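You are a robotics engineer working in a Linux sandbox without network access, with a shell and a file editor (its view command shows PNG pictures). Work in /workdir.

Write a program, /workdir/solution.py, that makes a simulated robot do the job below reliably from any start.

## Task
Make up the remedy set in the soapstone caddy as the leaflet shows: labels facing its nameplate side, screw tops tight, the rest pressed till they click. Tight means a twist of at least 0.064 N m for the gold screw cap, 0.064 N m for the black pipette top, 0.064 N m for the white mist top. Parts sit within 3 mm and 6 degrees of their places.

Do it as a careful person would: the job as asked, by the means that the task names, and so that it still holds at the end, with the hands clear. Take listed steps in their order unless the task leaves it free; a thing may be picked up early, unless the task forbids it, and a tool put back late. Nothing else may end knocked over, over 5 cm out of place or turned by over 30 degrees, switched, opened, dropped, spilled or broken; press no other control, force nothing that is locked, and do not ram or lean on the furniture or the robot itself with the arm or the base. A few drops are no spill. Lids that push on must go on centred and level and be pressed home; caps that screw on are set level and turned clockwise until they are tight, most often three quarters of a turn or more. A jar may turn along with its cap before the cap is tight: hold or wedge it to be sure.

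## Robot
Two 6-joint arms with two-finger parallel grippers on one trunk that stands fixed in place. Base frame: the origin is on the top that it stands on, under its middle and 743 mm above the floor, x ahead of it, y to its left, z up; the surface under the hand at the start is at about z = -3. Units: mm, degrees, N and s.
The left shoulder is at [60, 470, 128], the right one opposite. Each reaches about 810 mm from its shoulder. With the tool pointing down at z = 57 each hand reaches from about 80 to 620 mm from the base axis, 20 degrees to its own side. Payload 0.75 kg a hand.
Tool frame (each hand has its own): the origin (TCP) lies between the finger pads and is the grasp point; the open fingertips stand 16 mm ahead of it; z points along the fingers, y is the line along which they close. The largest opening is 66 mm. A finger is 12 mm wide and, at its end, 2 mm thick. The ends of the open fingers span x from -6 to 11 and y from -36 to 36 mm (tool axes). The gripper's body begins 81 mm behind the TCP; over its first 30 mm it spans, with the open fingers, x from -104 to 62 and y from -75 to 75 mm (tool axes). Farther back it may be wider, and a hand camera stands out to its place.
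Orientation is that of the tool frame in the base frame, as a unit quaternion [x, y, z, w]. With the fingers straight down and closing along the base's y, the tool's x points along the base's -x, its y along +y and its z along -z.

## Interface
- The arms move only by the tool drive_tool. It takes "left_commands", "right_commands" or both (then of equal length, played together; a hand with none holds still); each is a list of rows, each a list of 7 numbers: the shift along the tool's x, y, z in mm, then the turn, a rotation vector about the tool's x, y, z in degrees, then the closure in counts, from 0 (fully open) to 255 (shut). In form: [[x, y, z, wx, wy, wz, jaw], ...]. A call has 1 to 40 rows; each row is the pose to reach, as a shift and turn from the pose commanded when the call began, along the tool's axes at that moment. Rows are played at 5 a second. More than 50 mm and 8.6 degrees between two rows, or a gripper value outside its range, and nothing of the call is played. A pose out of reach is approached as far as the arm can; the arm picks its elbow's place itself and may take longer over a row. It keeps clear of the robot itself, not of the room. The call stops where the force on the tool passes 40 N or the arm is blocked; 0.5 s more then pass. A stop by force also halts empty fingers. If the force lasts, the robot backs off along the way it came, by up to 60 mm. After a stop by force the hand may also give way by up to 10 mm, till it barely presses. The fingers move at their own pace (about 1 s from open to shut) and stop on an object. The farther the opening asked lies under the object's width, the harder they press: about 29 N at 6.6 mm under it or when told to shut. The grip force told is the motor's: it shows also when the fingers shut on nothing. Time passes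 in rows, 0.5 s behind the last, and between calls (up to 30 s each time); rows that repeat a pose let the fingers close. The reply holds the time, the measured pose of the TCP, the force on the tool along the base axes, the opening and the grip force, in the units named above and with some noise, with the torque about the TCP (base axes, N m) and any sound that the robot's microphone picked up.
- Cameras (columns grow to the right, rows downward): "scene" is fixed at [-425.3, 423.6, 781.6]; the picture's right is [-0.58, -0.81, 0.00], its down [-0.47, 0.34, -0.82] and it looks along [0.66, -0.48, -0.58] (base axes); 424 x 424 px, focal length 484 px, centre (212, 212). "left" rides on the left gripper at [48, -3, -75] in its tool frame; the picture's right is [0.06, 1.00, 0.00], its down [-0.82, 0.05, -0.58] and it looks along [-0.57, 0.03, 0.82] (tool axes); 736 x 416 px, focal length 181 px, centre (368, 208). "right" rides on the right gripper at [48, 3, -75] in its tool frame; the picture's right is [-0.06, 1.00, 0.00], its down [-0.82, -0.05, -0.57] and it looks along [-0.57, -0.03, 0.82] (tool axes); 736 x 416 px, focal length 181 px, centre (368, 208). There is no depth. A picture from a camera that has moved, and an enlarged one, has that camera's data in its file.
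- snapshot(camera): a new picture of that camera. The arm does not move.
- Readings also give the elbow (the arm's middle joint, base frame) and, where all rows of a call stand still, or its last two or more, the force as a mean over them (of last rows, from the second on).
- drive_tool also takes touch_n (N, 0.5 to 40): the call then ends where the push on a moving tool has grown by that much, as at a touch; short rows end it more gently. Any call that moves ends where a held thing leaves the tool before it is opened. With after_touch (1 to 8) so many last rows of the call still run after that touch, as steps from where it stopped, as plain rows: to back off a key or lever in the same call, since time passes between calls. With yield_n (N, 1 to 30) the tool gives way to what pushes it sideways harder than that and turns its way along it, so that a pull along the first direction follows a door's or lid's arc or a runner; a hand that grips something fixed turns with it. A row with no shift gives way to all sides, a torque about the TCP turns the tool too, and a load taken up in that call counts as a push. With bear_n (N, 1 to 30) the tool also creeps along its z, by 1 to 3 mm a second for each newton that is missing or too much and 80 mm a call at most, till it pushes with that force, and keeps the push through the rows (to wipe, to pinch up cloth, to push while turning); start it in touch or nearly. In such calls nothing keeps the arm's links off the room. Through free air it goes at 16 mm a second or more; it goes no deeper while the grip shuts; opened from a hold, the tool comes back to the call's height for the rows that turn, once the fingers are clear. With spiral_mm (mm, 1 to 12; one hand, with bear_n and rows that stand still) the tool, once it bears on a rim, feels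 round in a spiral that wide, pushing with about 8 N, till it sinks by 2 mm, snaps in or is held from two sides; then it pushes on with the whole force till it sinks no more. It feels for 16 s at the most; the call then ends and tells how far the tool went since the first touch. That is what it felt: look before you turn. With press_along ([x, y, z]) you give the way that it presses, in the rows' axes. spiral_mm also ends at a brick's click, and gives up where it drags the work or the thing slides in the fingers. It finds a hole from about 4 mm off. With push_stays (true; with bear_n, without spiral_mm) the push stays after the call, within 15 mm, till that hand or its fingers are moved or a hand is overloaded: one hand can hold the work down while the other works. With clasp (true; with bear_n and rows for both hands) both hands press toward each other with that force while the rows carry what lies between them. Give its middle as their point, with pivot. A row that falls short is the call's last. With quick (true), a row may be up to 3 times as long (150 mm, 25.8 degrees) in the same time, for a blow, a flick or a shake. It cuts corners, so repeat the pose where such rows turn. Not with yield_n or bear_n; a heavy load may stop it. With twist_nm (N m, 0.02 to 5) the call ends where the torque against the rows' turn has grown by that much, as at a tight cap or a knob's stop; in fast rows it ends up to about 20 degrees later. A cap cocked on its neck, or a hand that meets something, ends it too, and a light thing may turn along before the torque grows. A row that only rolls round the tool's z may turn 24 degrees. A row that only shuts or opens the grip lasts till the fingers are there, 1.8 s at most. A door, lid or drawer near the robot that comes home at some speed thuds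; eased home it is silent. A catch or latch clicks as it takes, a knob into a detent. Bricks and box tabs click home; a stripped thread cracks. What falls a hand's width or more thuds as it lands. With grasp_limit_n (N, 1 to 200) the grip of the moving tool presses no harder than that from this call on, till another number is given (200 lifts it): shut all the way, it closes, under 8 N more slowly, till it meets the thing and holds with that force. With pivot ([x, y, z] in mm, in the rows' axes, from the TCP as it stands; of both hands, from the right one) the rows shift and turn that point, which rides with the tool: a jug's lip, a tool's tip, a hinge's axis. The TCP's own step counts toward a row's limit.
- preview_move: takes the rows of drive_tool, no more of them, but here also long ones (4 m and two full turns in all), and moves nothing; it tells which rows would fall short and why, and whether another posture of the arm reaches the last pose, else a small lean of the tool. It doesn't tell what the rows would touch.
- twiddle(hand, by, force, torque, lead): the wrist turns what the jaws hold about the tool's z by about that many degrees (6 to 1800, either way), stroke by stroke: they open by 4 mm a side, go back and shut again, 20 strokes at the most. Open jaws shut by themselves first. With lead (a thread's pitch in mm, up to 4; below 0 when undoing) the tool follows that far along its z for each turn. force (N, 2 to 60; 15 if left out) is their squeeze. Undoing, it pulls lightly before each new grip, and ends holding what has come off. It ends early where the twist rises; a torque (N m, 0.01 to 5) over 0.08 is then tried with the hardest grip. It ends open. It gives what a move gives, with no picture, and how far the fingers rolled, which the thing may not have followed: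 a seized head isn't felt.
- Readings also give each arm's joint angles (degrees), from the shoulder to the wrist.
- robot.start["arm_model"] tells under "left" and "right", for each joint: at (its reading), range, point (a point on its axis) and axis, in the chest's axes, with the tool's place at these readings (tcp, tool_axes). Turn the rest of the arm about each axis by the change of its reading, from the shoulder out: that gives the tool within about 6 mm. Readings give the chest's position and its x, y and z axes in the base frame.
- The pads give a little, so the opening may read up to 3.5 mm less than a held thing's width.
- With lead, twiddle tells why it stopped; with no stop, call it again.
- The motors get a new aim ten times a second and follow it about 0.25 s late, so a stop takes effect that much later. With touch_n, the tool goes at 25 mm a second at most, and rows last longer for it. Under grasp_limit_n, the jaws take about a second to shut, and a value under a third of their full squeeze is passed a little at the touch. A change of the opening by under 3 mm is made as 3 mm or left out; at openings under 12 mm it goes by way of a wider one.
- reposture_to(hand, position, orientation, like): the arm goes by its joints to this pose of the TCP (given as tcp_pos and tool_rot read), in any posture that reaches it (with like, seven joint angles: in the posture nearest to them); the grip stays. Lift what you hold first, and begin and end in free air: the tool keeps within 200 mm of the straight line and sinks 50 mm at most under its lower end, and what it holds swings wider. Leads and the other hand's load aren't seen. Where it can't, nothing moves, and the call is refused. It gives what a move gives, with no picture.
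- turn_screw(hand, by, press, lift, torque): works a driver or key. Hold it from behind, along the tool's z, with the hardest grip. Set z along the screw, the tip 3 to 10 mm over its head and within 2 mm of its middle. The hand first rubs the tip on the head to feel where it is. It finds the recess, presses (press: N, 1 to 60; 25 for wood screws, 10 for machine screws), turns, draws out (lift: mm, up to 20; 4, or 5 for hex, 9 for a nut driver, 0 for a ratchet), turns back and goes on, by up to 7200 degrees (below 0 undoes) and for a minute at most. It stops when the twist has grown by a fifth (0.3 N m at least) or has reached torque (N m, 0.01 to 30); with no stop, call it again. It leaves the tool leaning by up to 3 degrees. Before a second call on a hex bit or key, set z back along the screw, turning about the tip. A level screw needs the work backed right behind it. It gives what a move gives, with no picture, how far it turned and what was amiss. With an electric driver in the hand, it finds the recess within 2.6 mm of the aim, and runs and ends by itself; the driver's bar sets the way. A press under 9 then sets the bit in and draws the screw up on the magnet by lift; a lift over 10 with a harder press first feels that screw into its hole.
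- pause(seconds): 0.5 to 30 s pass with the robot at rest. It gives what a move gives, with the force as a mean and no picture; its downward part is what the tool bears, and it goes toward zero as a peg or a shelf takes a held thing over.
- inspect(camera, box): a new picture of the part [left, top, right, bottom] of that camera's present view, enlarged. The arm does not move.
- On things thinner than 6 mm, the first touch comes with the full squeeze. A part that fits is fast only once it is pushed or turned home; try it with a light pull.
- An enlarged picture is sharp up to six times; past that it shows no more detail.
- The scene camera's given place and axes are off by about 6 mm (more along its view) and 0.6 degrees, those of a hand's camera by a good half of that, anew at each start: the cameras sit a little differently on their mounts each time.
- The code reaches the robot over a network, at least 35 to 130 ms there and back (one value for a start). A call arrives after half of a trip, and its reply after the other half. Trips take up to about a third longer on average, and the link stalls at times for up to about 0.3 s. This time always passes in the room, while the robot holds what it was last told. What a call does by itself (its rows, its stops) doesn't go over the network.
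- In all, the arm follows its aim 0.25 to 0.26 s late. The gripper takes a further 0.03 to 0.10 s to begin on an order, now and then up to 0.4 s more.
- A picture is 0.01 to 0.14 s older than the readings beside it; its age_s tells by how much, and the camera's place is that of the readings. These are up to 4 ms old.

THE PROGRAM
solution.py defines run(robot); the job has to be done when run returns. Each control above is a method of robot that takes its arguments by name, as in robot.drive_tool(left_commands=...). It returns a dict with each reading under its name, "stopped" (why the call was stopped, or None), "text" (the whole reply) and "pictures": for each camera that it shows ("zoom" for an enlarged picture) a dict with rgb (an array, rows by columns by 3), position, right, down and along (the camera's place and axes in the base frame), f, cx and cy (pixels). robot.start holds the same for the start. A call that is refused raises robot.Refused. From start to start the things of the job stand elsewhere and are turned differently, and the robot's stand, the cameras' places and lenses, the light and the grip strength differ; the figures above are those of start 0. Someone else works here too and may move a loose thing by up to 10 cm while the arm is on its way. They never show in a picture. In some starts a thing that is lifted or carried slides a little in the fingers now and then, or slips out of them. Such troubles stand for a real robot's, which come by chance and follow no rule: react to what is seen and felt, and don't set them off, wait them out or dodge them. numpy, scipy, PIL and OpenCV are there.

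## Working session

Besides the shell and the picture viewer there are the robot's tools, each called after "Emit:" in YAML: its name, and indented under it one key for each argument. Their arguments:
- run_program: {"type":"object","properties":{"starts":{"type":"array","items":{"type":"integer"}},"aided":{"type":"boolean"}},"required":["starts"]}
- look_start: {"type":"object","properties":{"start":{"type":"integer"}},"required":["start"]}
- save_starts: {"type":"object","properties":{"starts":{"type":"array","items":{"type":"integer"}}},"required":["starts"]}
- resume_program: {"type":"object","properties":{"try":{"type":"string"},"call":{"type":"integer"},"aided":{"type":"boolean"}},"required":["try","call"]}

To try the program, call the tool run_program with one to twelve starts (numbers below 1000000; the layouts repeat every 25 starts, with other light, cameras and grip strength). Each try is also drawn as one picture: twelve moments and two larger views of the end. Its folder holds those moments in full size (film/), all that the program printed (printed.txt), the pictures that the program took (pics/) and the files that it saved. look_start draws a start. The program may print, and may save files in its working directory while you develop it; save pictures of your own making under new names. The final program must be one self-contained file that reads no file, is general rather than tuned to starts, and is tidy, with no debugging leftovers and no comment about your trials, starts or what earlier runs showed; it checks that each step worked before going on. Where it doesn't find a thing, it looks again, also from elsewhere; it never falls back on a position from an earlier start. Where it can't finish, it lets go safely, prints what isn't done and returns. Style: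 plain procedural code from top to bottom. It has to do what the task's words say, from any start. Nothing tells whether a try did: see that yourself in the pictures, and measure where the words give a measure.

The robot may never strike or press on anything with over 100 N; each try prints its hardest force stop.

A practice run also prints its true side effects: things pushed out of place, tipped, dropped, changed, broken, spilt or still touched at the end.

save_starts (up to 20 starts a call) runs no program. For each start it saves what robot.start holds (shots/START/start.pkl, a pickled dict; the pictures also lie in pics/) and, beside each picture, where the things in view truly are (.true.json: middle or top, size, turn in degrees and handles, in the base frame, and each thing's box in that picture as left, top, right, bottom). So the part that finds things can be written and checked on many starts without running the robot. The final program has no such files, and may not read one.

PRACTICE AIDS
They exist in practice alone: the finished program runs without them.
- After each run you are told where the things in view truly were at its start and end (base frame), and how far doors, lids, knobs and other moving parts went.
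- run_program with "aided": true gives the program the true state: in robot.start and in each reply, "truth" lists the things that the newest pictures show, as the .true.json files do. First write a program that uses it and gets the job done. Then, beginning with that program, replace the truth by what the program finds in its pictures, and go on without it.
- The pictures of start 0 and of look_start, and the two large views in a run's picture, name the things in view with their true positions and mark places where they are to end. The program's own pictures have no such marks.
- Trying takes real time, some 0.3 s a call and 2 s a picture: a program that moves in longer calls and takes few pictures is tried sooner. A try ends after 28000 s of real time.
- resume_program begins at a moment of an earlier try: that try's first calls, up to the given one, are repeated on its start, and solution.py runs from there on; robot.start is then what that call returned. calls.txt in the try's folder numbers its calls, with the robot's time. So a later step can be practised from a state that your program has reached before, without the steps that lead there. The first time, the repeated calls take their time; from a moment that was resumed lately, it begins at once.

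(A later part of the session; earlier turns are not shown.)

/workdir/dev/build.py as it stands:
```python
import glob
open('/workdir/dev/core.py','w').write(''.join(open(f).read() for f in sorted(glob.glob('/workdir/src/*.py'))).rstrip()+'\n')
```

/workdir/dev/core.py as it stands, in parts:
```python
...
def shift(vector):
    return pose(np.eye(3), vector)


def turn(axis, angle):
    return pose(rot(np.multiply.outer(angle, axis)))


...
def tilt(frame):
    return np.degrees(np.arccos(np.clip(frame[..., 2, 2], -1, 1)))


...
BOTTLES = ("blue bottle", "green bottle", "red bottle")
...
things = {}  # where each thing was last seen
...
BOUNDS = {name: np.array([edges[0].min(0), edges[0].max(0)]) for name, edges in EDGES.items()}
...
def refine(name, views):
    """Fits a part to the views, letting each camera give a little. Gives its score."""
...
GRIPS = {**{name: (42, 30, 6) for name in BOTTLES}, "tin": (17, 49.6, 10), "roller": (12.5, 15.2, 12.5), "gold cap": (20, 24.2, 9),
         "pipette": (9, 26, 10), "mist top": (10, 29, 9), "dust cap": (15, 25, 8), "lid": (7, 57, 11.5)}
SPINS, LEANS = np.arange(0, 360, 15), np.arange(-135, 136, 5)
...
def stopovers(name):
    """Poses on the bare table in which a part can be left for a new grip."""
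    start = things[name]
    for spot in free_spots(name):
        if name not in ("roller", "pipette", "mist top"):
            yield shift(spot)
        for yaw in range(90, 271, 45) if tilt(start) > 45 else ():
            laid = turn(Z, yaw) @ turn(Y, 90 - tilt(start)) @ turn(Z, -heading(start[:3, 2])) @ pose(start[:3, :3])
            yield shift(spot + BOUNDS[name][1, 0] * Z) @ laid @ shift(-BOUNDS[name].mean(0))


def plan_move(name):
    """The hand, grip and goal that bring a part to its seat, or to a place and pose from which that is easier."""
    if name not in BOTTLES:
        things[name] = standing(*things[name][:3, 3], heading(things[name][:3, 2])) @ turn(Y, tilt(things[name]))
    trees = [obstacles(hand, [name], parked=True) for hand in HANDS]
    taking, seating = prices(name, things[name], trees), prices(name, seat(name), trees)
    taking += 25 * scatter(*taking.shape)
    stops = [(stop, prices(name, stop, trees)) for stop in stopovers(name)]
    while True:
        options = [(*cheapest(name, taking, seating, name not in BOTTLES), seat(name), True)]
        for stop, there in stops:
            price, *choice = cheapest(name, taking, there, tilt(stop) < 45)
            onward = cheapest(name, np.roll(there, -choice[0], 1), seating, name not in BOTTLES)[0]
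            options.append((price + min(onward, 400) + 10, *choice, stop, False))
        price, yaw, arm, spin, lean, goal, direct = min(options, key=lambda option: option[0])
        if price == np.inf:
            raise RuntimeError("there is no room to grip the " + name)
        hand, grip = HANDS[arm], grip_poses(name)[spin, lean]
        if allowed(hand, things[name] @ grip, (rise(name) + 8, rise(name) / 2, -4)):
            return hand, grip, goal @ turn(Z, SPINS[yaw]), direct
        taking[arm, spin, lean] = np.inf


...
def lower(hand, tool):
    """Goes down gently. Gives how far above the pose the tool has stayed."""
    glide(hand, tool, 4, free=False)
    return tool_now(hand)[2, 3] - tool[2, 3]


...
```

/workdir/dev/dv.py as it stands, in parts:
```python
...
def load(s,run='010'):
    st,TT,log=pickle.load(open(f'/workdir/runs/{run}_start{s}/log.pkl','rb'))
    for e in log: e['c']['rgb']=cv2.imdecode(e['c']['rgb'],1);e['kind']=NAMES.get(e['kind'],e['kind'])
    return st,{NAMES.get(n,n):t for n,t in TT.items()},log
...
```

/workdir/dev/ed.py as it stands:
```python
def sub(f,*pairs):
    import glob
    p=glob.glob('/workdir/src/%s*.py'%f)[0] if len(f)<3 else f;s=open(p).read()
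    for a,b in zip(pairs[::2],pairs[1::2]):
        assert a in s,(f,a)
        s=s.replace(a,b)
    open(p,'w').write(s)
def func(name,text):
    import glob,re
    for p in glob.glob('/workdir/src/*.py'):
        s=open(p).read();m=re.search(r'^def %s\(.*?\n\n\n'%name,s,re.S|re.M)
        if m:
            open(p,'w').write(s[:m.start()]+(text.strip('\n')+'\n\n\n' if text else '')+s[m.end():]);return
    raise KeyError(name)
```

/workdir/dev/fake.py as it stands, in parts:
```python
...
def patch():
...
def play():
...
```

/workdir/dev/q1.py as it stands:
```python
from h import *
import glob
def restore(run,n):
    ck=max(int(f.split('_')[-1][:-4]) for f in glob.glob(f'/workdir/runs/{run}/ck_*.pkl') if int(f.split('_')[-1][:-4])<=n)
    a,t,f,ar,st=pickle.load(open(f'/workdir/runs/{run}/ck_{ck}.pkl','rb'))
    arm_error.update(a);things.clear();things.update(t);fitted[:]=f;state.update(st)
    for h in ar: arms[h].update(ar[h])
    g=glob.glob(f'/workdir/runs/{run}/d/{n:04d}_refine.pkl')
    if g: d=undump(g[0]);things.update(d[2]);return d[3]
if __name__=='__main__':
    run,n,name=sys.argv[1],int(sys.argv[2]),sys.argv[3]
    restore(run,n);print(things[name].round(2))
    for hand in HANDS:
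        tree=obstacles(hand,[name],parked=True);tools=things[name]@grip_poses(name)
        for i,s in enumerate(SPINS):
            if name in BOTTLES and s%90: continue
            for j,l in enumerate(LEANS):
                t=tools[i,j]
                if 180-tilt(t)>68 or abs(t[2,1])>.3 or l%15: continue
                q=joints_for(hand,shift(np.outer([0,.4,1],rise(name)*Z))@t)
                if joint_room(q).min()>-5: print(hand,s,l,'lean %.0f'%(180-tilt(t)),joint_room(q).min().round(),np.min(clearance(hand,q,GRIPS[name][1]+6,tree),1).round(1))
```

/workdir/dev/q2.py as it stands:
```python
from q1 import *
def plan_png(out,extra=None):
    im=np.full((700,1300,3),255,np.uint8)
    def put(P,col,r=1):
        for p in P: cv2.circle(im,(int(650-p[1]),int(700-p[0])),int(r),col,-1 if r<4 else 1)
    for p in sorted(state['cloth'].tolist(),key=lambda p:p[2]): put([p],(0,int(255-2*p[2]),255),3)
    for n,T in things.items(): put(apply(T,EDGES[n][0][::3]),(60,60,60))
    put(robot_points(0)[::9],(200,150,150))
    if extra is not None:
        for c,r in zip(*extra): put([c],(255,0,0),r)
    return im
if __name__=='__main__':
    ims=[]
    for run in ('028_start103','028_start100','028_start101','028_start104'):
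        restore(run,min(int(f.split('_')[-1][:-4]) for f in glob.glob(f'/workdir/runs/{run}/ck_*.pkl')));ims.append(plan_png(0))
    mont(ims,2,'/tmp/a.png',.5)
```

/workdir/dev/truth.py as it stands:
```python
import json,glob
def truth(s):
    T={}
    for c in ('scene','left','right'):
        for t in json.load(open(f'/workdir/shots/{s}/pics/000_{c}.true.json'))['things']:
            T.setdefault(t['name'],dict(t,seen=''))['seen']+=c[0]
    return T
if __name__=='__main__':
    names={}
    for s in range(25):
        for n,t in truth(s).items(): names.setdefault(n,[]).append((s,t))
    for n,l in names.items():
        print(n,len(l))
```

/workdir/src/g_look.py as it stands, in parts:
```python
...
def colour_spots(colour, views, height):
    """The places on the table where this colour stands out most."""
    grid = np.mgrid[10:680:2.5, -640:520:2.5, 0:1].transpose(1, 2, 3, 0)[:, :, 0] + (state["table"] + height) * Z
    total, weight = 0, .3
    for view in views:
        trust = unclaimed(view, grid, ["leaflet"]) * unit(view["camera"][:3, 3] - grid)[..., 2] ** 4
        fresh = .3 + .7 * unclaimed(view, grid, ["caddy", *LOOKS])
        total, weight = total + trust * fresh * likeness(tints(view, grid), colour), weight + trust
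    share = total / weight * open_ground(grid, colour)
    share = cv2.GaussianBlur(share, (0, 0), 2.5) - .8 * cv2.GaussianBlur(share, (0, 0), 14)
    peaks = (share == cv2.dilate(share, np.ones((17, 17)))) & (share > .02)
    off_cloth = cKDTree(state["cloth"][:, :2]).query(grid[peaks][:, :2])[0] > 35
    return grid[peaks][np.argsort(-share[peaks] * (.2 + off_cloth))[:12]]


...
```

```bash
cd /workdir/dev; sed -n 1200,1490p core.py; cat h.py
```

```text
    approach(hand, name, grip, opening(hand, name, things[name] @ grip), .8)
    set_jaw(hand, 0)
    place = inverse(tool_now(hand)) @ things.pop(name)
    arms[hand]["holds"] = {name: shift(-apply(place, GRIPS[name][0] * Z) * Y) @ place}
    arms[hand]["origin"] = tool_now(hand)
    check_hold(hand, name)


def sighted_hold(hand, name):
    """How the camera sees the part lie in the fingers, and the share of its outline found there."""
    place, pinch = arms[hand]["holds"][name], GRIPS[name][2] * Z
    view = snap(hand, around(name, tool_now(hand) @ place, 8))
    view["camera"] = camera_mount(hand)
    stayed = fit(name, place, [view], [.3, .3, .3, .3, .6, .3], (.8, .5, .3, .2))[:2]
    slides = np.mgrid[-6:7:6, 0:19:6, -45:46:15].reshape(3, -1).T if stayed[1] < .43 else [(0, 0, 0)]
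    guesses = [shift(pinch + x * X + z * Z) @ turn(Y, swing) @ shift(-pinch) @ place for x, z, swing in slides]
    slid = best_fit(fit(name, guess, [view], [3, .5, 3, 1, 6, 1], (2.4, 1.2, .6, .3, .2)) for guess in guesses)
    return slid if slid[1] > stayed[1] + .06 else stayed


def measure_hold(hand, name, goal):
    """Notes how the part lies in the fingers now, and checks that it can still be left at its goal."""
    check_hold(hand, name)
    arm, (place, score) = arms[hand], sighted_hold(hand, name)
    sunk = lowest(name, arm["origin"] @ arm["holds"].pop(name)) - lowest(name, arm["origin"] @ place)
    joints = joints_for(hand, goal @ inverse(place))
    room = min(*clearance(hand, joints, arm["width"], obstacles(hand)), joint_room(joints))
    arm["holds"][name], arm["origin"] = place, raised(arm["origin"], sunk)
    if score < max(.38 - .03 * state["setbacks"], .2) or room < -3:
        raise RuntimeError("the " + name + " has slid too far in the fingers")
    return place


def release(hand, name):
    things[name] = tool_now(hand) @ arms[hand]["holds"].pop(name)
    set_jaw(hand, opening(hand, name, tool_now(hand)))
    glide(hand, raised(tool_now(hand), rise(name)))


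def caddy_group():
    return {name: inverse(things["caddy"]) @ things[name] for name in fitted}


def sight_caddy(hand, tool, point):
    """Moves the hand, turned as this tool is, to where its camera sees the point, and measures the caddy's place anew."""
    camera, ray = apply(tool, CAMERA_MOUNT[hand][:3, 3]), tool[:3, :3] @ [-.12, 0, 1]
    aside = point - camera - ray * (point[2] - camera[2]) / ray[2]
    joints = joints_for(hand, shift(np.outer([1, .7, .4, 0], aside)) @ tool)
    room = np.minimum(*clearance(hand, joints, arms[hand]["width"], obstacles(hand, parked=True)))
    move_to(hand, joints[np.minimum(np.minimum(room, 4 * joint_room(joints)), 8).argmax()])
    caddy, group, view = things["caddy"], caddy_group(), snap(hand, around("caddy", things["caddy"], 10))
    held = {name: tool_now(hand) @ place for name, place in arms[hand]["holds"].items()}
    frame, score, _ = fit(group, caddy, [view], [3, 3, .5, .1, .1, 1], others=held)
    if score < .33:
        raise RuntimeError("the caddy is no longer where it was")
    things.update({name: frame @ place for name, place in group.items()})
    return frame @ inverse(caddy)


def lower(hand, tool):
    """Goes down gently. Gives how far above the pose the tool has stayed."""
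    glide(hand, tool, 4, free=False)
    return tool_now(hand)[2, 3] - tool[2, 3]


def set_down(hand, name, tool):
    """Goes down to this pose in short steps, till the held part stands on something, and lets go."""
    for height in np.arange(min(tool_now(hand)[2, 3] - tool[2, 3], 40) // 5 * 5 - 2, -3, -5):
        if lower(hand, raised(tool, height)) > 3.5:
            break
    release(hand, name)


def feel_in(hand, tool, point, depth):
    """Lowers a part this deep into an opening. Where it stands on the rim, it is jiggled, and then tried a little to each side."""
    ring = turn(Z, np.arange(0, 360, 45))[:, :3, 0]
    for aim in shift([0 * X, *1.8 * ring[::2], *3 * ring[1::2]]) @ tool:
        glide(hand, raised(aim, 8))
        settle(hand, raised(aim, 3), point, .4)
        for radius in (0, 1.5, 3):
            if radius:
                follow(hand, joints_for(hand, shift(radius * ring) @ raised(aim, -depth)), free=False)
            if lower(hand, raised(aim, -depth)) < 2.5:
                return True
    return False


def put(hand, name, goal, seating):
    """Lifts the held part, brings it to its goal and lets go."""
    entries = SEATS[name][2] if seating else (10,)
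    glide(hand, raised(tool_now(hand), rise(name)))
    check_hold(hand, name)
    tool = goal @ inverse(arms[hand]["holds"][name])
    if seating:
        goal = sight_caddy(hand, raised(tool, entries[0] + 25), goal[:3, 3]) @ goal
    move_to(hand, joints_for(hand, raised(tool, entries[0] + 25)))
    if not seating:
        set_down(hand, name, tool)
        return
    for entry in entries:
        place = measure_hold(hand, name, goal)
        tool, tip = goal @ inverse(place), apply(place, (entry == entries[0]) * BOUNDS[name][0, 2] * Z)
        if not feel_in(hand, raised(tool, entry), tip, 7 if name in BOTTLES else 4.5):
            raise RuntimeError("the " + name + " does not go into its place")
    lower(hand, raised(tool, -2))
    release(hand, name)


# ---------------------------------------------------------------- pressing and screwing

PRESSED = {"roller": 0, "dust cap": 10, "lid": 24}  # how far apart the fingertips press on each
SCREWED = ("gold cap", "pipette", "mist top")


def from_above(name, height, point, roll):
    """The hand and grip that point straight down, with this point of the tool on the part's axis, near this roll of the wrist."""
    tools = shift(apply(things[name], height * Z)) @ turn(Z, SPINS)[:, None] @ turn(Y, 180) @ shift(-point)
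    costs = np.array([awkwardness(hand, tools, name, obstacles(hand, [name], parked=True))
                      + .1 * abs(joints_for(hand, tools)[..., 5] - roll) for hand in HANDS])
    if costs.min() == np.inf:
        raise RuntimeError("there is no room over the " + name)
    arm, spin, _ = np.unravel_index(costs.argmin(), costs.shape)
    return HANDS[arm], inverse(things[name]) @ tools[spin, 0]


def bear(hand, joints, force):
    """Aims the soft joints past these readings so that the tool pushes straight down."""
    frames = links(hand, joints + joint_error(hand, joints))
    torque = torque_of(frames, frames[5][:3, 3], -Z)
    aim = joints - lag(hand, joints, np.tanh(force * torque / .3)) + force * torque / STIFFNESS
    return command(hand, [*between(hand, arms[hand]["command"], aim, 3), aim])


def press(name):
    """Pushes on a part with the fingertips, harder and harder, till it clicks."""
    hand, grip = from_above(name, BOUNDS[name][1, 2] + 2, np.array([3, 0, 16]), 0)
    approach(hand, name, grip, PRESSED[name], .5)
    lower(hand, raised(things[name] @ grip, -4))
    joints = arms[hand]["joints"]
    for force in range(3, 34, 3):
        if state["clicks"] or bear(hand, joints, force):
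            break
    glide(hand, raised(tool_now(hand), rise(name)))


def is_tight(twists):
    """Whether the last twists lie well over the wrist's own friction: at the thread's end, or while the fingers slip."""
    beyond = np.array(twists[-5:]) - np.median(twists)
    return beyond[-1] > .17 or beyond.min() > .09


def screw(name, twists):
    """Gives a top one clockwise stroke of the wrist, noting the twist after each small step. Tells whether it is tight."""
    hand, grip = from_above(name, GRIPS[name][0], GRIPS[name][2] * Z, -165)
    grasp(hand, name, grip)
    start = tool_now(hand)
    for roll in np.arange(arms[hand]["joints"][5] + 6, JOINT_HIGH[5], 6):
        joints = joints_for(hand, raised(start, tool_now(hand)[2, 3] - start[2, 3]))
        trouble = bear(hand, np.r_[joints[:5], roll], 2)
        twists.append(arms[hand]["twist"])
        if trouble or is_tight(twists):
            break
    release(hand, name)
    return is_tight(twists)


# ---------------------------------------------------------------- the job

def find_caddy():
    """Looks for the caddy round its last place; what is in it goes along."""
    caddy, group = things["caddy"], caddy_group()
    views = views_round(apply(caddy, 28 * Z))
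    if views:
        guess, score = find_flat("caddy", views, caddy[:2, 3], 130, heading(caddy[:3, 0]) + np.arange(-45, 46, 3))
        if score > .3:
            frame = fit(group, guess, views, [5, 5, .5, .1, .1, 3])[0]
            things.update({name: frame @ place for name, place in group.items()})


def height_over_seat(name, sides):
    """Measures a part against the caddy from these sides. Gives its height over its seat, or None where it is not squarely on it."""
    group = caddy_group()
    things[name] = raised(seat(name), 1.5)
    views = close_views(name, heading(things["caddy"][:3, 0]) - np.array(sides), 35)
    scores = [0]
    for view in views:
        seen, score, _ = fit(group, things["caddy"], [view], [2, 2, 2, .2, .2, .3], others={name: things[name]})
        view["camera"] = things["caddy"] @ inverse(seen) @ view["camera"]
        scores.append(score)
    if max(scores) < .33:
        raise RuntimeError("the caddy is no longer where it was")
    things[name], score, _ = fit(name, things[name], views, [4] * 3 + [6] * 3, others=neighbours(name, things[name]))
    orient(name, views)
    error = difference(things[name], seat(name))
    if score > .33 and norm(error[:2]) < 2.7 and tilt(things[name]) < 5 and (name not in BOTTLES or abs(error[5]) < 5):
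        return error[2]
    return None


def bring(name):
    """Takes a part to its seat, by way of other grips where that is needed."""
    for _ in range(4):
        locate(name)
        hand, grip, goal, seating = plan_move(name)
        grasp(hand, name, grip)
        state["clicks"] = 0
        put(hand, name, goal, seating)
        if seating:
            return
    raise RuntimeError("no grip brings the " + name + " to its place")


def let_go():
    """Lifts the hands clear; what one of them still holds goes back to where it was taken."""
    for hand, arm in arms.items():
        for name in list(arm["holds"]):
            set_jaw(hand, 0)
            if arm["width"] < 3:
                things[name] = resting(name, apply(tool_now(hand), arm["holds"].pop(name)[:3, 3]), state["table"], 0, 0)
                continue
            if norm(difference(tool_now(hand), arm["origin"])[:2]) > 8:
                glide(hand, raised(tool_now(hand), rise(name)), free=False)
                move_to(hand, joints_for(hand, raised(arm["origin"], rise(name))))
            set_down(hand, name, arm["origin"])
        if tool_now(hand)[2, 3] < state["table"] + 150:
            glide(hand, raised(tool_now(hand), 50), free=False)


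def install(name):
    """Does one step of the leaflet, starting over where something goes wrong. Tells whether it is done."""
    brought, tight, upset, twists = False, False, False, []
    state["setbacks"] = 0
    for _ in range(14):
        try:
            if upset:
                let_go()
                find_caddy()
                upset = False
            if not brought:
                bring(name)
                brought, tight, twists = True, False, []
            height = height_over_seat(name, (50, 130))
            if height is None:
                height = height_over_seat(name, (20, 100))
            if height is None or height > 7:
                brought = False
            elif name in PRESSED and not state["clicks"]:
                press(name)
            elif name in SCREWED and not (tight and height < 1.8):
                tight = screw(name, twists)
            elif height > 2.5:
                brought = False
            else:
                return True
        except (RuntimeError, state["robot"].Refused) as trouble:
            print("With the " + name + ":", trouble)
            state["setbacks"] += 1
            upset = True
    return False


def persist(step):
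    """Carries out a step, up to three times where something goes wrong. Tells whether it got through."""
    for _ in range(3):
        try:
            step()
            return True
        except (RuntimeError, state["robot"].Refused) as trouble:
            print("Trying again:", trouble)
    return False


def stand_clear():
    let_go()
    for hand in HANDS:
        park(hand)


def run(robot):
    state["robot"] = robot
    take_readings(robot.start)
    if persist(get_ready) and persist(calibrate) and persist(survey):
        for name, (base, _, _) in SEATS.items():
            if base in fitted and (name != "gold cap" or "roller" in fitted) and install(name):
                fitted.append(name)
    persist(stand_clear)
    missing = [name for name in SEATS if name not in fitted]
    print("Not done: " + ", ".join(missing) if missing else "The remedy set is made up.")
"""dev harness: logging proxy, checkpoints, overlays"""
from dv import *
import os,traceback
LOG=[None];N=[0];TR={};LAST={};PIC=[0]
def log(*a):
    if LOG[0] is None: LOG[0]=open('log.txt','w')
    print(N[0],*a,file=LOG[0],flush=True)
STD=('_tcp_pos','_tool_rot','_contact_force','_ft_torque','_width','_grip_force','_joint angles','_elbow','chest position','chest axes','time_s','text','pictures','truth')
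class Proxy:
    def __init__(s,r): s.r=r;s.start=r.start;s.Refused=r.Refused
    def __getattr__(s,k):
        f=getattr(s.r,k)
        def g(**a):
            r=f(**a);N[0]+=1
            for t in r.get('truth') or []: TR[NAMES.get(t['name'],t['name'])]=t
            if k=='preview_move' and 'fall short' in r['text']: log('  pv',len(list(a.values())[0]),r['text'][:230])
            if k not in ('inspect','preview_move'):
                LAST.update(r)
                x={q:v for q,v in r.items() if v is not None and not q.endswith(STD) and 'mean' not in q and 'allow a turn' not in q and 'stops so' not in q and 'stopped i' not in q}
                if x: log('  reply',k,x)
            return r
        return g
def wrapf(name,post=None,pre=None):
    f=getattr(core,name)
    def g(*a,**k):
        if pre: pre(*a,**k)
        r=f(*a,**k)
        try:
            if post: post(r,*a,**k)
        except Exception: log('HOOKERR',name,traceback.format_exc()[-200:])
        return r
    setattr(core,name,g);globals()[name]=g
def P(T): return '%s t%.1f'%(T[:3,3].round(1),tilt(T))
def save(tag,ims):
    PIC[0]+=1;os.makedirs('o',exist_ok=True);mont(ims,len(ims),'o/%04d_%s.jpg'%(N[0],tag.replace(' ','')))
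def dump(tag,parts,prior,res,views):
    os.makedirs('d',exist_ok=True)
    pickle.dump((parts,prior,res,[dict(camera=v['camera'],focal=v['focal'],centre=v['centre'],rgb=cv2.imencode('.jpg',np.uint8(v['rgb']),[1,98])[1],open=cv2.imencode('.png',np.uint8(v['open']))[1]) for v in views]),open('d/%04d_%s.pkl'%(N[0],tag),'wb'))
def undump(f):
    d=pickle.load(open(f,'rb'))
    for v in d[3]: v.update(rgb=np.float32(cv2.imdecode(v['rgb'],1)),open=np.float32(cv2.imdecode(v['open'],0)),slopes={})
    return d
def truth_of(n):
    t=TR.get(n);return (t['centre'],t['yaw'],t['tilt']) if t else None
def rel(n):
    t,c=TR.get(n),TR.get('caddy')
    if t and c: return (apply(inverse(standing(*c['centre'],c['yaw'])),t['centre']).round(1),wrap(t['yaw']-c['yaw']),t['tilt'])
def full(robot,ck=None,only=None):
    p=start(robot,ck)
    try:
        if ck:
            for n in only or SEATS:
                if n not in fitted and SEATS[n][0] in fitted and core.install(n): fitted.append(n)
            core.let_go();[core.park(h) for h in HANDS]
        else: core.run(p)
    except Exception: log('CRASH',traceback.format_exc())
    for n in SEATS: log('FINAL',n,n in fitted,rel(n))
def hook():
    def pfit(r,parts,frame,views,*a,**k):
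        c=sys._getframe(2).f_code.co_name
        if c in ('approach','sight_caddy','height_over_seat','find_caddy'):
            pp={parts:np.eye(4)} if isinstance(parts,str) else parts
            log('  fit',c,'%.2f'%r[1],difference(r[0],frame).round(1))
            save(c,[draw(v,[(n,r[0]@p) for n,p in pp.items()],crop=1.3 if len(pp)<2 else 1) for v in views])
            dump(c,parts,frame,r[0],views)
    wrapf('fit',pfit)
    def ph(r,h,n):
        pl=arms[h]['holds'][n];v=LAST['view'];log('  hold',n,'%.2f'%r[1],difference(r[0],pl).round(1));save('hold',[draw(v,[(n,r[0])],crop=1.3)]);dump('measure_hold',n,pl,r[0],[v])
    wrapf('sighted_hold',ph);wrapf('snap',lambda r,*a:LAST.update(view=r))
    def pref(r,names,views):
        n=names;names=[n];log('  refine',names,'%.2f'%r,apply(things[n],BOUNDS[n].mean(0)).round(1),'t%.1f'%tilt(things[n]),'true',truth_of(n))
        save('refine_'+n,[draw(v,[(m,things[m]) for m in names[::-1]],crop=1.6) for v in views])
        dump('refine',names,None,dict(things),views)
    wrapf('refine',pref)
    wrapf('plan_move',lambda r,n,*a:log('plan',n,r[0],'direct' if r[3] else 'stage',r[2][:3,3].round(),'leans',(180-tilt(things[n]@r[1])).round(),(180-tilt(r[2]@r[1])).round()))
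    wrapf('settle',lambda r,h,t,p,*a:log('  settle',(apply(tool_now(h),p)-apply(t,p)).round(2),difference(tool_now(h),t)[3:].round(1)))
    wrapf('lower',lambda r,h,t,*a:log('  lower',difference(tool_now(h),t).round(1),LAST[h+'_contact_force']))
    wrapf('set_jaw',lambda r,h,w,**k:log('  jaw',w,arms[h]['width'],LAST[h+'_grip_force'],P(tool_now(h))))
    wrapf('overlook',lambda r,h:dump('overlook',h,None,dict(things),r))
    wrapf('height_over_seat',lambda r,n,*a:log('SEAT',n,r and round(r,1),difference(things[n],seat(n)).round(1),'true',rel(n)))
    wrapf('install',lambda r,n:log('INSTALLED',n,r,'cpu %d'%time.process_time()),lambda n:checkpoint(n))
    wrapf('calibrate',lambda r:log('CAL',r))
    wrapf('screw',lambda r,n,t:log('SCREW',n,r,len(t),' '.join('%d'%(100*x) for x in t[-12:]),'med',np.median(t)))
    wrapf('bear',lambda r,h,q,F:F>2 and log('  bear',F,r,difference(tool_now(h),tool_pose(h,q))[:3].round(1),LAST[h+'_contact_force']))
    core.print=lambda *a:log('PRINT',*a)
    wrapf('allowed',lambda r,h,T,*a:r or log('  not allowed',joints_for(h,T).round()))
    wrapf('find_part',lambda r,n,*a:log('  find',n,P(things[n]) if n in things else None))
def watch(hand,point,dist=170):
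    """put this hand's camera at a low side view of point"""
    az,sl,ro=np.mgrid[0:360:15,60:85:5,0:360:30].reshape(3,-1);q=joints_for(hand,vantages(point,dist,az,sl,ro));other=HANDS[hand==HANDS[0]]
    c=-sl+.3*abs(wrap(2*(az-heading(tool_now(other)[:3,0])))/2);q=q[np.argsort(c)];q=q[joint_room(q)>2]
    ok=np.minimum(*clearance(hand,q,66,obstacles(hand,margin=22)))>20;arms[hand]['jaw']=0;travel(hand,q[ok.argmax()])
def peek(hand,point,tag,r=22):
    v=snap(hand,point+r*np.r_[np.eye(3),-np.eye(3)]);save('peek_'+tag,[np.uint8(np.clip(v['rgb'][:,160:576,::-1]*1.3,0,255))]);return v
def checkpoint(tag):
    pickle.dump((arm_error,things,fitted,arms,{k:v for k,v in state.items() if k!='robot'}),open('ck_%d.pkl'%N[0],'wb'));log('CHECKPOINT',tag)
def start(robot,ck=None):
    hook();p=Proxy(robot)
    if ck:
        run,n=ck;a,t,f,ar,st=pickle.load(open(f'/workdir/runs/{run}/ck_{n}.pkl','rb'));N[0]=n
        arm_error.update(a);things.update(t);fitted[:]=f;state.update(st);state['robot']=p
        for h in ar: arms[h].update(ar[h])
    return p
```

```bash
cd /workdir/dev; cat s2.py; cat /tmp/s2a.txt | head -60; nproc; ls /workdir/runs | tail -30
```

```text
from q2 import *
from truth import truth
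def views_of(run):
    restore(run,min(int(f.split('_')[-1][:-4]) for f in glob.glob(f'/workdir/runs/{run}/ck_*.pkl')))
    fs=sorted(glob.glob(f'/workdir/runs/{run}/d/*overlook.pkl'))[:2];return undump(fs[0])[3]+undump(fs[1])[3]
if __name__=='__main__':
  for run in sys.argv[1:]:
    run=os.path.basename(run);V=views_of(run);T={NAMES.get(n,n):t for n,t in truth(int(run.split('start')[1])%25).items()}
    for n in LOOKS: things.pop(n,None)
    S=[];om=core.match
    def m(n,p,*a): r=om(n,p,*a);S.append((n,p,(*r,doubt(n,r[0],a[0]))));return r
    core.match=m;o=[]
    for n in LOOKS:
        core.find_part(n,V)
        if n not in T: o.append((n,n in things and things[n][:2,3].round().tolist()));continue
        e=norm(apply(things[n],BOUNDS[n].mean(0))[:2]-T[n]['centre'][:2]) if n in things else 999
        if e>22: o.append('%s MISS true %s '%(n,T[n]['centre'])+str([(p[:2].round().tolist(),round(float(r[1]),2),round(float(r[2]),2)) for k,p,r in S if k==n]))
    core.match=om;print(run,len(S),' '.join('%s %d-%d'%(k[:3],100*r[1],100*r[2]) for k,p,r in S if k in things and r[0] is things[k] and r[1]-r[2]<.5),o,flush=True)
038_start134 39 gre 45-0 lid 46-0 rol 46-0 ['pipette MISS true [301.0, -295.0, 31.0] [([342.0, 120.0], 0.13, 0.7), ([380.0, 268.0], 0.16, 0.17), ([415.0, -370.0], 0.14, 0.06), ([385.0, 128.0], 0.17, 0.0), ([338.0, 195.0], 0.08, 0.08), ([342.0, 260.0], 0.25, 0.46), ([382.0, 190.0], 0.12, 0.17), ([288.0, 178.0], 0.15, 0.44), ([355.0, 10.0], 0.24, 0.4), ([375.0, 325.0], 0.2, 0.0), ([308.0, -102.0], 0.24, 0.39), ([330.0, -48.0], 0.25, 0.42), ([335.0, 122.0], 0.11, 0.24), ([408.0, -370.0], 0.16, 0.11), ([370.0, 262.0], 0.24, 0.45), ([375.0, 135.0], 0.13, 0.0), ([330.0, 185.0], 0.15, 0.11), ([372.0, 188.0], 0.11, 0.02), ([348.0, 10.0], 0.24, 0.39), ([485.0, 138.0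], 0.29, 0.3), ([368.0, 318.0], 0.24, 0.4), ([305.0, -102.0], 0.31, 0.44), ([165.0, -365.0], 0.17, 0.0), ([165.0, -575.0], 0.22, 0.0)]']
034_start106 54 blu 48-0 gre 47-0 red 42-0 dus 49-0 tin 49-0 gol 37-0 pip 42-0 mis 34-0 rol 40-0 []
037_start118 40 red 44-0 mis 44-0 rol 32-0 []
2
035_start202
035_start216
036_start100
036_start103
036_start105
036_start107
036_start108
036_start109
036_start110
036_start112
036_start114
036_start121
037_start113
037_start115
037_start117
037_start118
037_start119
037_start120
037_start122
037_start123
037_start124
037_start139
038_start119
038_start126
038_start129
038_start131
038_start134
038_start136
038_start142
038_start145
```

```bash
cd /workdir/dev; cat ed.py; cat fake.py | head -80; python3 - <<'E'
from ed import *
E
sed -i 's/unclaimed(view, grid, \["caddy", \*LOOKS\])/unclaimed(view, grid, {"caddy", *LOOKS} - {"lid"})/' ../src/g_look.py; python3 build.py; (python3 s2.py ../runs/038_start134 & python3 s2.py ../runs/034_start106; wait) | cut -c1-900
```

```text
def sub(f,*pairs):
    import glob
    p=glob.glob('/workdir/src/%s*.py'%f)[0] if len(f)<3 else f;s=open(p).read()
    for a,b in zip(pairs[::2],pairs[1::2]):
        assert a in s,(f,a)
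        s=s.replace(a,b)
    open(p,'w').write(s)
def func(name,text):
    import glob,re
    for p in glob.glob('/workdir/src/*.py'):
        s=open(p).read();m=re.search(r'^def %s\(.*?\n\n\n'%name,s,re.S|re.M)
        if m:
            open(p,'w').write(s[:m.start()]+(text.strip('\n')+'\n\n\n' if text else '')+s[m.end():]);return
    raise KeyError(name)
"""kinematic stand-in with perfect perception: smoke test of planning and control flow"""
from q1 import *
import h,copy
class Refused(Exception): pass
class Fake:
    Refused=Refused
    def __init__(s):
        s.q={k:park_joints(k) for k in HANDS};s.w={k:66 for k in HANDS};s.n=0;s.heard=None;s.tw=.05;s.start=s.reply()
    def ik(s,k,T):
        e=arm_error[k];arm_error[k]=0*e;q=joints_for(k,T);arm_error[k]=e;return q
    def reply(s):
        r={'stopped':None,'text':'','heard':s.heard};s.heard=None;s.n+=1
        for k in HANDS:
            T=links(k,s.q[k])[5]
            r.update({k+'_joint angles':np.insert(s.q[k]*JOINT_SIGNS[k],2,0),k+'_tool_rot':Rotation.from_matrix(T[:3,:3]).as_quat(),k+'_tcp_pos':T[:3,3],k+'_width':s.w[k],k+'_ft_torque':[0,0,s.tw],k+'_contact_force':[0,0,0],k+'_grip_force':0})
        return r
    def drive_tool(s,**a):
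        for k in HANDS:
            if k+'_commands' in a:
                R=np.array(a[k+'_commands']);assert len(R)<=40
                P=nudged(np.eye(4),np.vstack([np.zeros(6),R[:,:6]]));d=difference(P[1:],P[:-1]);assert norm(d[:,:3]).max()<50 and norm(d[:,3:]).max()<8.6,d
                s.q[k]=s.ik(k,links(k,s.q[k])[5]@P[-1]);s.w[k]=66*(1-R[-1,6]/255)
                if R[-1,6]==255 and CUR[0]: s.w[k]=GRIPS[CUR[0]][1]
        return s.reply()
    def preview_move(s,**a): assert len(list(a.values())[0])<=40;return {'text':'every row is in reach'}
    def reposture_to(s,hand,position,orientation,like): s.q[hand]=s.ik(hand,pose(Rotation.from_quat(orientation).as_matrix(),position));return s.reply()
    def inspect(s,camera,box): return {'pictures':{'zoom':dict(rgb=np.zeros((416,736,3),np.uint8),f=400,cx=368,cy=208)}}
CUR=[None]
def patch():
    c=core;c.lag=lambda hand,j,w:0*j;c.learn_lag=lambda *a:0
    c.fit=lambda parts,frame,*a,**k:(frame,.6,np.eye(6));c.match=lambda n,*a:(things[n],.6);c.orient=lambda *a:True
    ob=c.bear
    def bear(hand,j,F):
        r=state['robot'];r.k=getattr(r,'k',0)+1;r.tw=.4 if r.k%70==0 else .05
        if F>8: r.heard='snap'
        return ob(hand,j,0)
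    c.bear=bear;op=c.plan_move
    def pm(n,*a):
        r=op(n,*a);OUT.append('%s%s%d/%d'%(r[0][0],'' if r[3] else '~',180-tilt(things[n]@r[1]),180-tilt(r[2]@r[1])));return r
    c.plan_move=pm
    def pr(*a): OUT.append('\n  !! '+' '.join(map(str,a)));raise KeyboardInterrupt
    c.print=pr
OUT=[]
def play():
    f=Fake();state['robot']=f;OUT.clear();fitted[:]=['caddy']
    for k in HANDS: arms[k].update(command=f.q[k],holds={},astray=False)
    take_readings(f.start)
    for n in SEATS:
        CUR[0]=n;OUT.append('|'+n[:4])
        try:
            if n in things: assert core.install(n)
        except KeyboardInterrupt:
            for k in HANDS: f.q[k]=park_joints(k);arms[k].update(command=f.q[k],holds={})
            take_readings(f.reply())
        things[n]=seat(n);fitted.append(n)
    return ' '.join(OUT)
if __name__=='__main__':
    patch()
    for run in sys.argv[1:]:
        run=os.path.basename(run);restore(run,min(int(f.split('_')[-1][:-4]) for f in glob.glob(f'/workdir/runs/{run}/ck_*.pkl')))
        seen=set()
        for f in sorted(glob.glob(f'/workdir/runs/{run}/d/*refine.pkl')):
            d=pickle.load(open(f,'rb'));n=d[0][-1]
            if n not in seen: things[n]=d[2][n];seen.add(n)
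        print(run,play(),flush=True)
038_start134 16 gre 45-0 lid 46-0 rol 46-0 []
034_start106 54 blu 48-0 gre 47-0 red 42-0 dus 49-0 tin 49-0 gol 37-0 pip 42-0 mis 34-0 rol 40-0 []
```

```bash
cd /workdir/dev; python3 - <<'E'
from ed import *
func('grip_poses','''
def grip_poses(name):
    """Tool poses in the part's frame, by spin about its axis and lean from it. A lying bottle or upturned cap may also be held lower."""
    height, _, ahead = GRIPS[name]
    poses = turn(Z, SPINS)[:, None] @ turn(Y, 180 + LEANS) @ shift([-2.5, 0, -ahead])
    shares = (1, .76) if tilt(things[name]) > (45 if name in BOTTLES else 135) else (1,)
    return np.hstack([shift(share * height * Z) @ poses for share in shares])
''')
E
python3 build.py; cat > /tmp/f2.py <<'E'
import sys;sys.path.insert(0,'/workdir/dev')
from fake import *
patch()
for run in sys.argv[1:]:
    restore(run,min(int(f.split('_')[-1][:-4]) for f in glob.glob(f'/workdir/runs/{run}/ck_*.pkl')))
    seen=set()
    for f in sorted(glob.glob(f'/workdir/runs/{run}/d/*refine.pkl')):
        d=pickle.load(open(f,'rb'));n=d[0][-1]
        if n not in seen: things[n]=d[2][n];seen.add(n)
    for n in ('dust cap','lid','gold cap'):
        if tilt(things[n])<20: things[n]=things[n]@shift(BOUNDS[n][1,2]*Z)@turn(Y,180)
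    print(run,play(),flush=True)
E
time (python3 /tmp/f2.py 038_start126 & python3 /tmp/f2.py 036_start100; wait)
```

```text
036_start100 |blue l0/0 |gree r5/4 |red  r0/0 |tin l~0/0 r0/0 |roll r~6/5 l34/54 |gold r24/65 |pipe r44/45 |mist r0/0 |dust 
  !! With the dust cap: there is no room to grip the dust cap |lid 
  !! With the lid: there is no room to grip the lid
038_start126 |blue l0/0 |gree l14/15 |red  l~0/0 r0/0 |tin l~0/0 r0/0 |roll r34/54 |gold r39/49 |pipe r~5/9 r25/65 |mist r0/0 |dust r~44/45 r29/59 |lid r~54/37 r34/54
real	0m29.833s
user	0m49.730s
sys	0m1.034s
```

```bash
cd /workdir/dev; python3 - <<'E'
from ed import *
sub('i_','''            yield shift(spot)
''','''            yield shift(spot)
        if tilt(start) > 135:
            yield shift(spot + BOUNDS[name][1, 2] * Z) @ turn(Y, 180)
''')
E
python3 build.py; time (python3 /tmp/f2.py 038_start129 036_start103 & python3 /tmp/f2.py 036_start100 036_start105; wait)
```

```text
038_start129 |blue l0/0 |gree l10/9 |red  r54/34 |tin l~0/0 r0/0 |roll r41/50 |gold l39/49 |pipe r35/49 |mist r0/0 |dust r~44/45 l~49/40 r24/65 |lid r~44/45 r30/60
036_start100 |blue l0/0 |gree r5/4 |red  r0/0 |tin l~0/0 r0/0 |roll r~6/5 l34/54 |gold r24/65 |pipe r44/45 |mist r0/0 |dust r~45/45 r~45/45 l~44/45 l~45/45 
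  !! With the dust cap: no grip brings the dust cap to its place |lid r~44/45 
  !! With the lid: there is no room to grip the lid
036_start103 |blue l0/0 |gree l0/0 |red  l~9/10 l55/34 |tin l24/24 |roll r29/59 |gold r34/54 |pipe r25/65 |mist r0/0 |dust r~44/45 r39/49 |lid r~44/45 r34/54
036_start105 |blue l0/0 |gree l4/4 |red  r0/0 |tin l~0/0 r0/0 |roll r23/65 |gold r45/45 |pipe r40/65 |mist r0/0 |dust r~44/45 l~45/45 r~54/35 r24/65 |lid r~45/30 r34/54
real	1m13.434s
user	2m11.337s
sys	0m2.980s
```

```bash
cd /workdir/dev; cat >> /tmp/f2.py <<'E'
E
sed 's/^patch()/patch();op2=core.plan_move\ndef pm2(n):\n    t=P(things[n]);fs=free_spots(n);r=op2(n);print(n,t,"->",P(r[2]),np.round(fs).tolist());return r\ncore.plan_move=pm2\nP=h.P/' /tmp/f2.py > /tmp/f3.py; python3 /tmp/f3.py 036_start100
```

```text
blue bottle [355.3 280.8   6. ] t0.2 -> [307.  10.   9.] t0.0 [[125.0, 30.0, -2.0], [140.0, -30.0, -2.0], [185.0, 15.0, -2.0]]
green bottle [380.6  -1.1  -1.9] t0.4 -> [306.1 -50.    9. ] t0.0 [[125.0, 45.0, -2.0], [140.0, -30.0, -2.0], [185.0, 15.0, -2.0]]
red bottle [ 117.  -125.8   -3.3] t0.3 -> [ 305.2 -110.     9. ] t0.0 [[125.0, 45.0, -2.0], [140.0, -45.0, -2.0], [185.0, 30.0, -2.0]]
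tin [272.7 213.8   5.5] t0.1 -> [155. -15.  -2.] t0.0 [[155.0, -15.0, -2.0], [125.0, 45.0, -2.0], [200.0, 30.0, -2.0]]
tin [155. -15.  -4.] t0.0 -> [ 304.2 -178.    26. ] t0.0 [[125.0, 45.0, -2.0], [140.0, -45.0, -2.0], [185.0, 30.0, -2.0]]
roller [ 193.1 -462.9    4.2] t88.8 -> [196.3  30.    5.6] t90.0 [[125.0, 45.0, -2.0], [140.0, -45.0, -2.0], [185.0, 30.0, -2.0]]
roller [196.3  30.    3.6] t90.0 -> [307.   10.   67.7] t0.0 [[140.0, -30.0, -2.0], [140.0, 45.0, -2.0], [200.0, 15.0, -2.0]]
gold cap [ 186.8 -183.     8.8] t89.8 -> [307.   10.   62.5] t0.0 [[125.0, 45.0, -2.0], [140.0, -15.0, -2.0], [185.0, 30.0, -2.0]]
pipette [ 291.1 -422.8   18.2] t89.8 -> [306.1 -50.   62.5] t0.0 [[125.0, 45.0, -2.0], [140.0, -15.0, -2.0], [185.0, 30.0, -2.0]]
mist top [ 342.3 -365.5   60.6] t0.2 -> [ 305.2 -110.    62.5] t0.0 [[125.0, 45.0, -2.0], [140.0, -15.0, -2.0], [185.0, 30.0, -2.0]]
dust cap [ 192.6 -111.7   23.3] t179.9 -> [185.  30.  24.] t180.0 [[140.0, -45.0, -2.0], [185.0, 30.0, -2.0], [125.0, 45.0, -2.0]]
dust cap [185.  30.  22.] t180.0 -> [140. -45.  24.] t180.0 [[140.0, -45.0, -2.0], [185.0, 0.0, -2.0], [140.0, 45.0, -2.0]]
dust cap [140. -45.  22.] t180.0 -> [125.  45.  24.] t180.0 [[140.0, -45.0, -2.0], [185.0, 30.0, -2.0], [125.0, 45.0, -2.0]]
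dust cap [125.  45.  22.] t180.0 -> [200. -30.  24.] t180.0 [[140.0, -45.0, -2.0], [200.0, -30.0, -2.0], [185.0, -90.0, -2.0]]
lid [ 532.6 -423.8   11.1] t179.8 -> [140. -45.  10.] t180.0 [[140.0, -45.0, -2.0], [185.0, 30.0, -2.0], [125.0, 45.0, -2.0]]
036_start100 |blue l0/0 |gree r5/4 |red  r0/0 |tin l~0/0 r0/0 |roll r~6/5 l34/54 |gold r24/65 |pipe r44/45 |mist r0/0 |dust r~45/45 r~45/45 l~44/45 l~45/45 
  !! With the dust cap: no grip brings the dust cap to its place |lid r~44/45 
  !! With the lid: there is no room to grip the lid
```

```bash
cd /workdir/dev; python3 - <<'E'
from ed import *
sub('i_','''        if tilt(start) > 135:
            yield shift(spot + BOUNDS[name][1, 2] * Z) @ turn(Y, 180)
''','',
'''        for yaw in range(90, 271, 45) if tilt(start) > 45 else ():''','''        for yaw in np.arange(90, 271, 45) + 180 * (tilt(start) > 135) if tilt(start) > 45 else ():''')
E
python3 build.py; time (python3 /tmp/f2.py 038_start129 036_start103 & python3 /tmp/f2.py 036_start100 036_start105; wait)
```

```text
036_start100 |blue l0/0 |gree r5/4 |red  r0/0 |tin l~0/0 r0/0 |roll r~6/5 l34/54 |gold r24/65 |pipe r44/45 |mist r0/0 |dust 
  !! With the dust cap: there is no room to grip the dust cap |lid 
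  !! With the lid: there is no room to grip the lid
038_start129 |blue l0/0 |gree l10/9 |red  r54/34 |tin l~0/0 r0/0 |roll r41/50 |gold l39/49 |pipe r35/49 |mist r0/0 |dust 
  !! With the dust cap: there is no room to grip the dust cap |lid r~49/40 r34/54
036_start105 |blue l0/0 |gree l4/4 |red  r0/0 |tin l~0/0 r0/0 |roll r23/65 |gold r45/45 |pipe r40/65 |mist r0/0 |dust 
  !! With the dust cap: there is no room to grip the dust cap |lid r~45/30 r34/54
036_start103 |blue l0/0 |gree l0/0 |red  l~9/10 l55/34 |tin l24/24 |roll r29/59 |gold r34/54 |pipe r25/65 |mist r0/0 |dust r~44/45 r40/49 |lid r~44/45 r40/49
real	0m58.234s
user	1m39.732s
sys	0m2.033s
```

```bash
cd /workdir/dev; python3 - <<'E'
from ed import *
sub('i_','''taking, there, tilt(stop) < 45)''','''taking, there, tilt(stop) < 45 or tilt(things[name]) > 135)''',
'''        for yaw in np.arange(90, 271, 45) + 180 * (tilt(start) > 135) if tilt(start) > 45 else ():''',
'''        for yaw in range(0, 360, 45) if tilt(start) > 135 else range(90, 271, 45) if tilt(start) > 45 else ():''')
E
python3 build.py; time (python3 /tmp/f2.py 038_start129 036_start103 & python3 /tmp/f2.py 036_start100 036_start105; wait)
```

```text
036_start100 |blue l0/0 |gree r5/4 |red  r0/0 |tin l~0/0 r0/0 |roll r~6/5 l34/54 |gold r24/65 |pipe r44/45 |mist r0/0 |dust l~50/40 r25/65 |lid r~55/34 r39/49
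038_start129 |blue l0/0 |gree l10/9 |red  r54/34 |tin l~0/0 r0/0 |roll r41/50 |gold l39/49 |pipe r35/49 |mist r0/0 |dust r~49/39 r39/49 |lid r~49/40 r34/54
036_start105 |blue l0/0 |gree l4/4 |red  r0/0 |tin l~0/0 r0/0 |roll r23/65 |gold r45/45 |pipe r40/65 |mist r0/0 |dust r~49/40 l30/59 |lid r~32/45 r34/54
036_start103 |blue l0/0 |gree l0/0 |red  l~9/10 l55/34 |tin l24/24 |roll r29/59 |gold r34/54 |pipe r25/65 |mist r0/0 |dust r~44/45 r40/49 |lid r~44/45 r40/49
real	1m5.011s
user	1m57.931s
sys	0m2.365s
```

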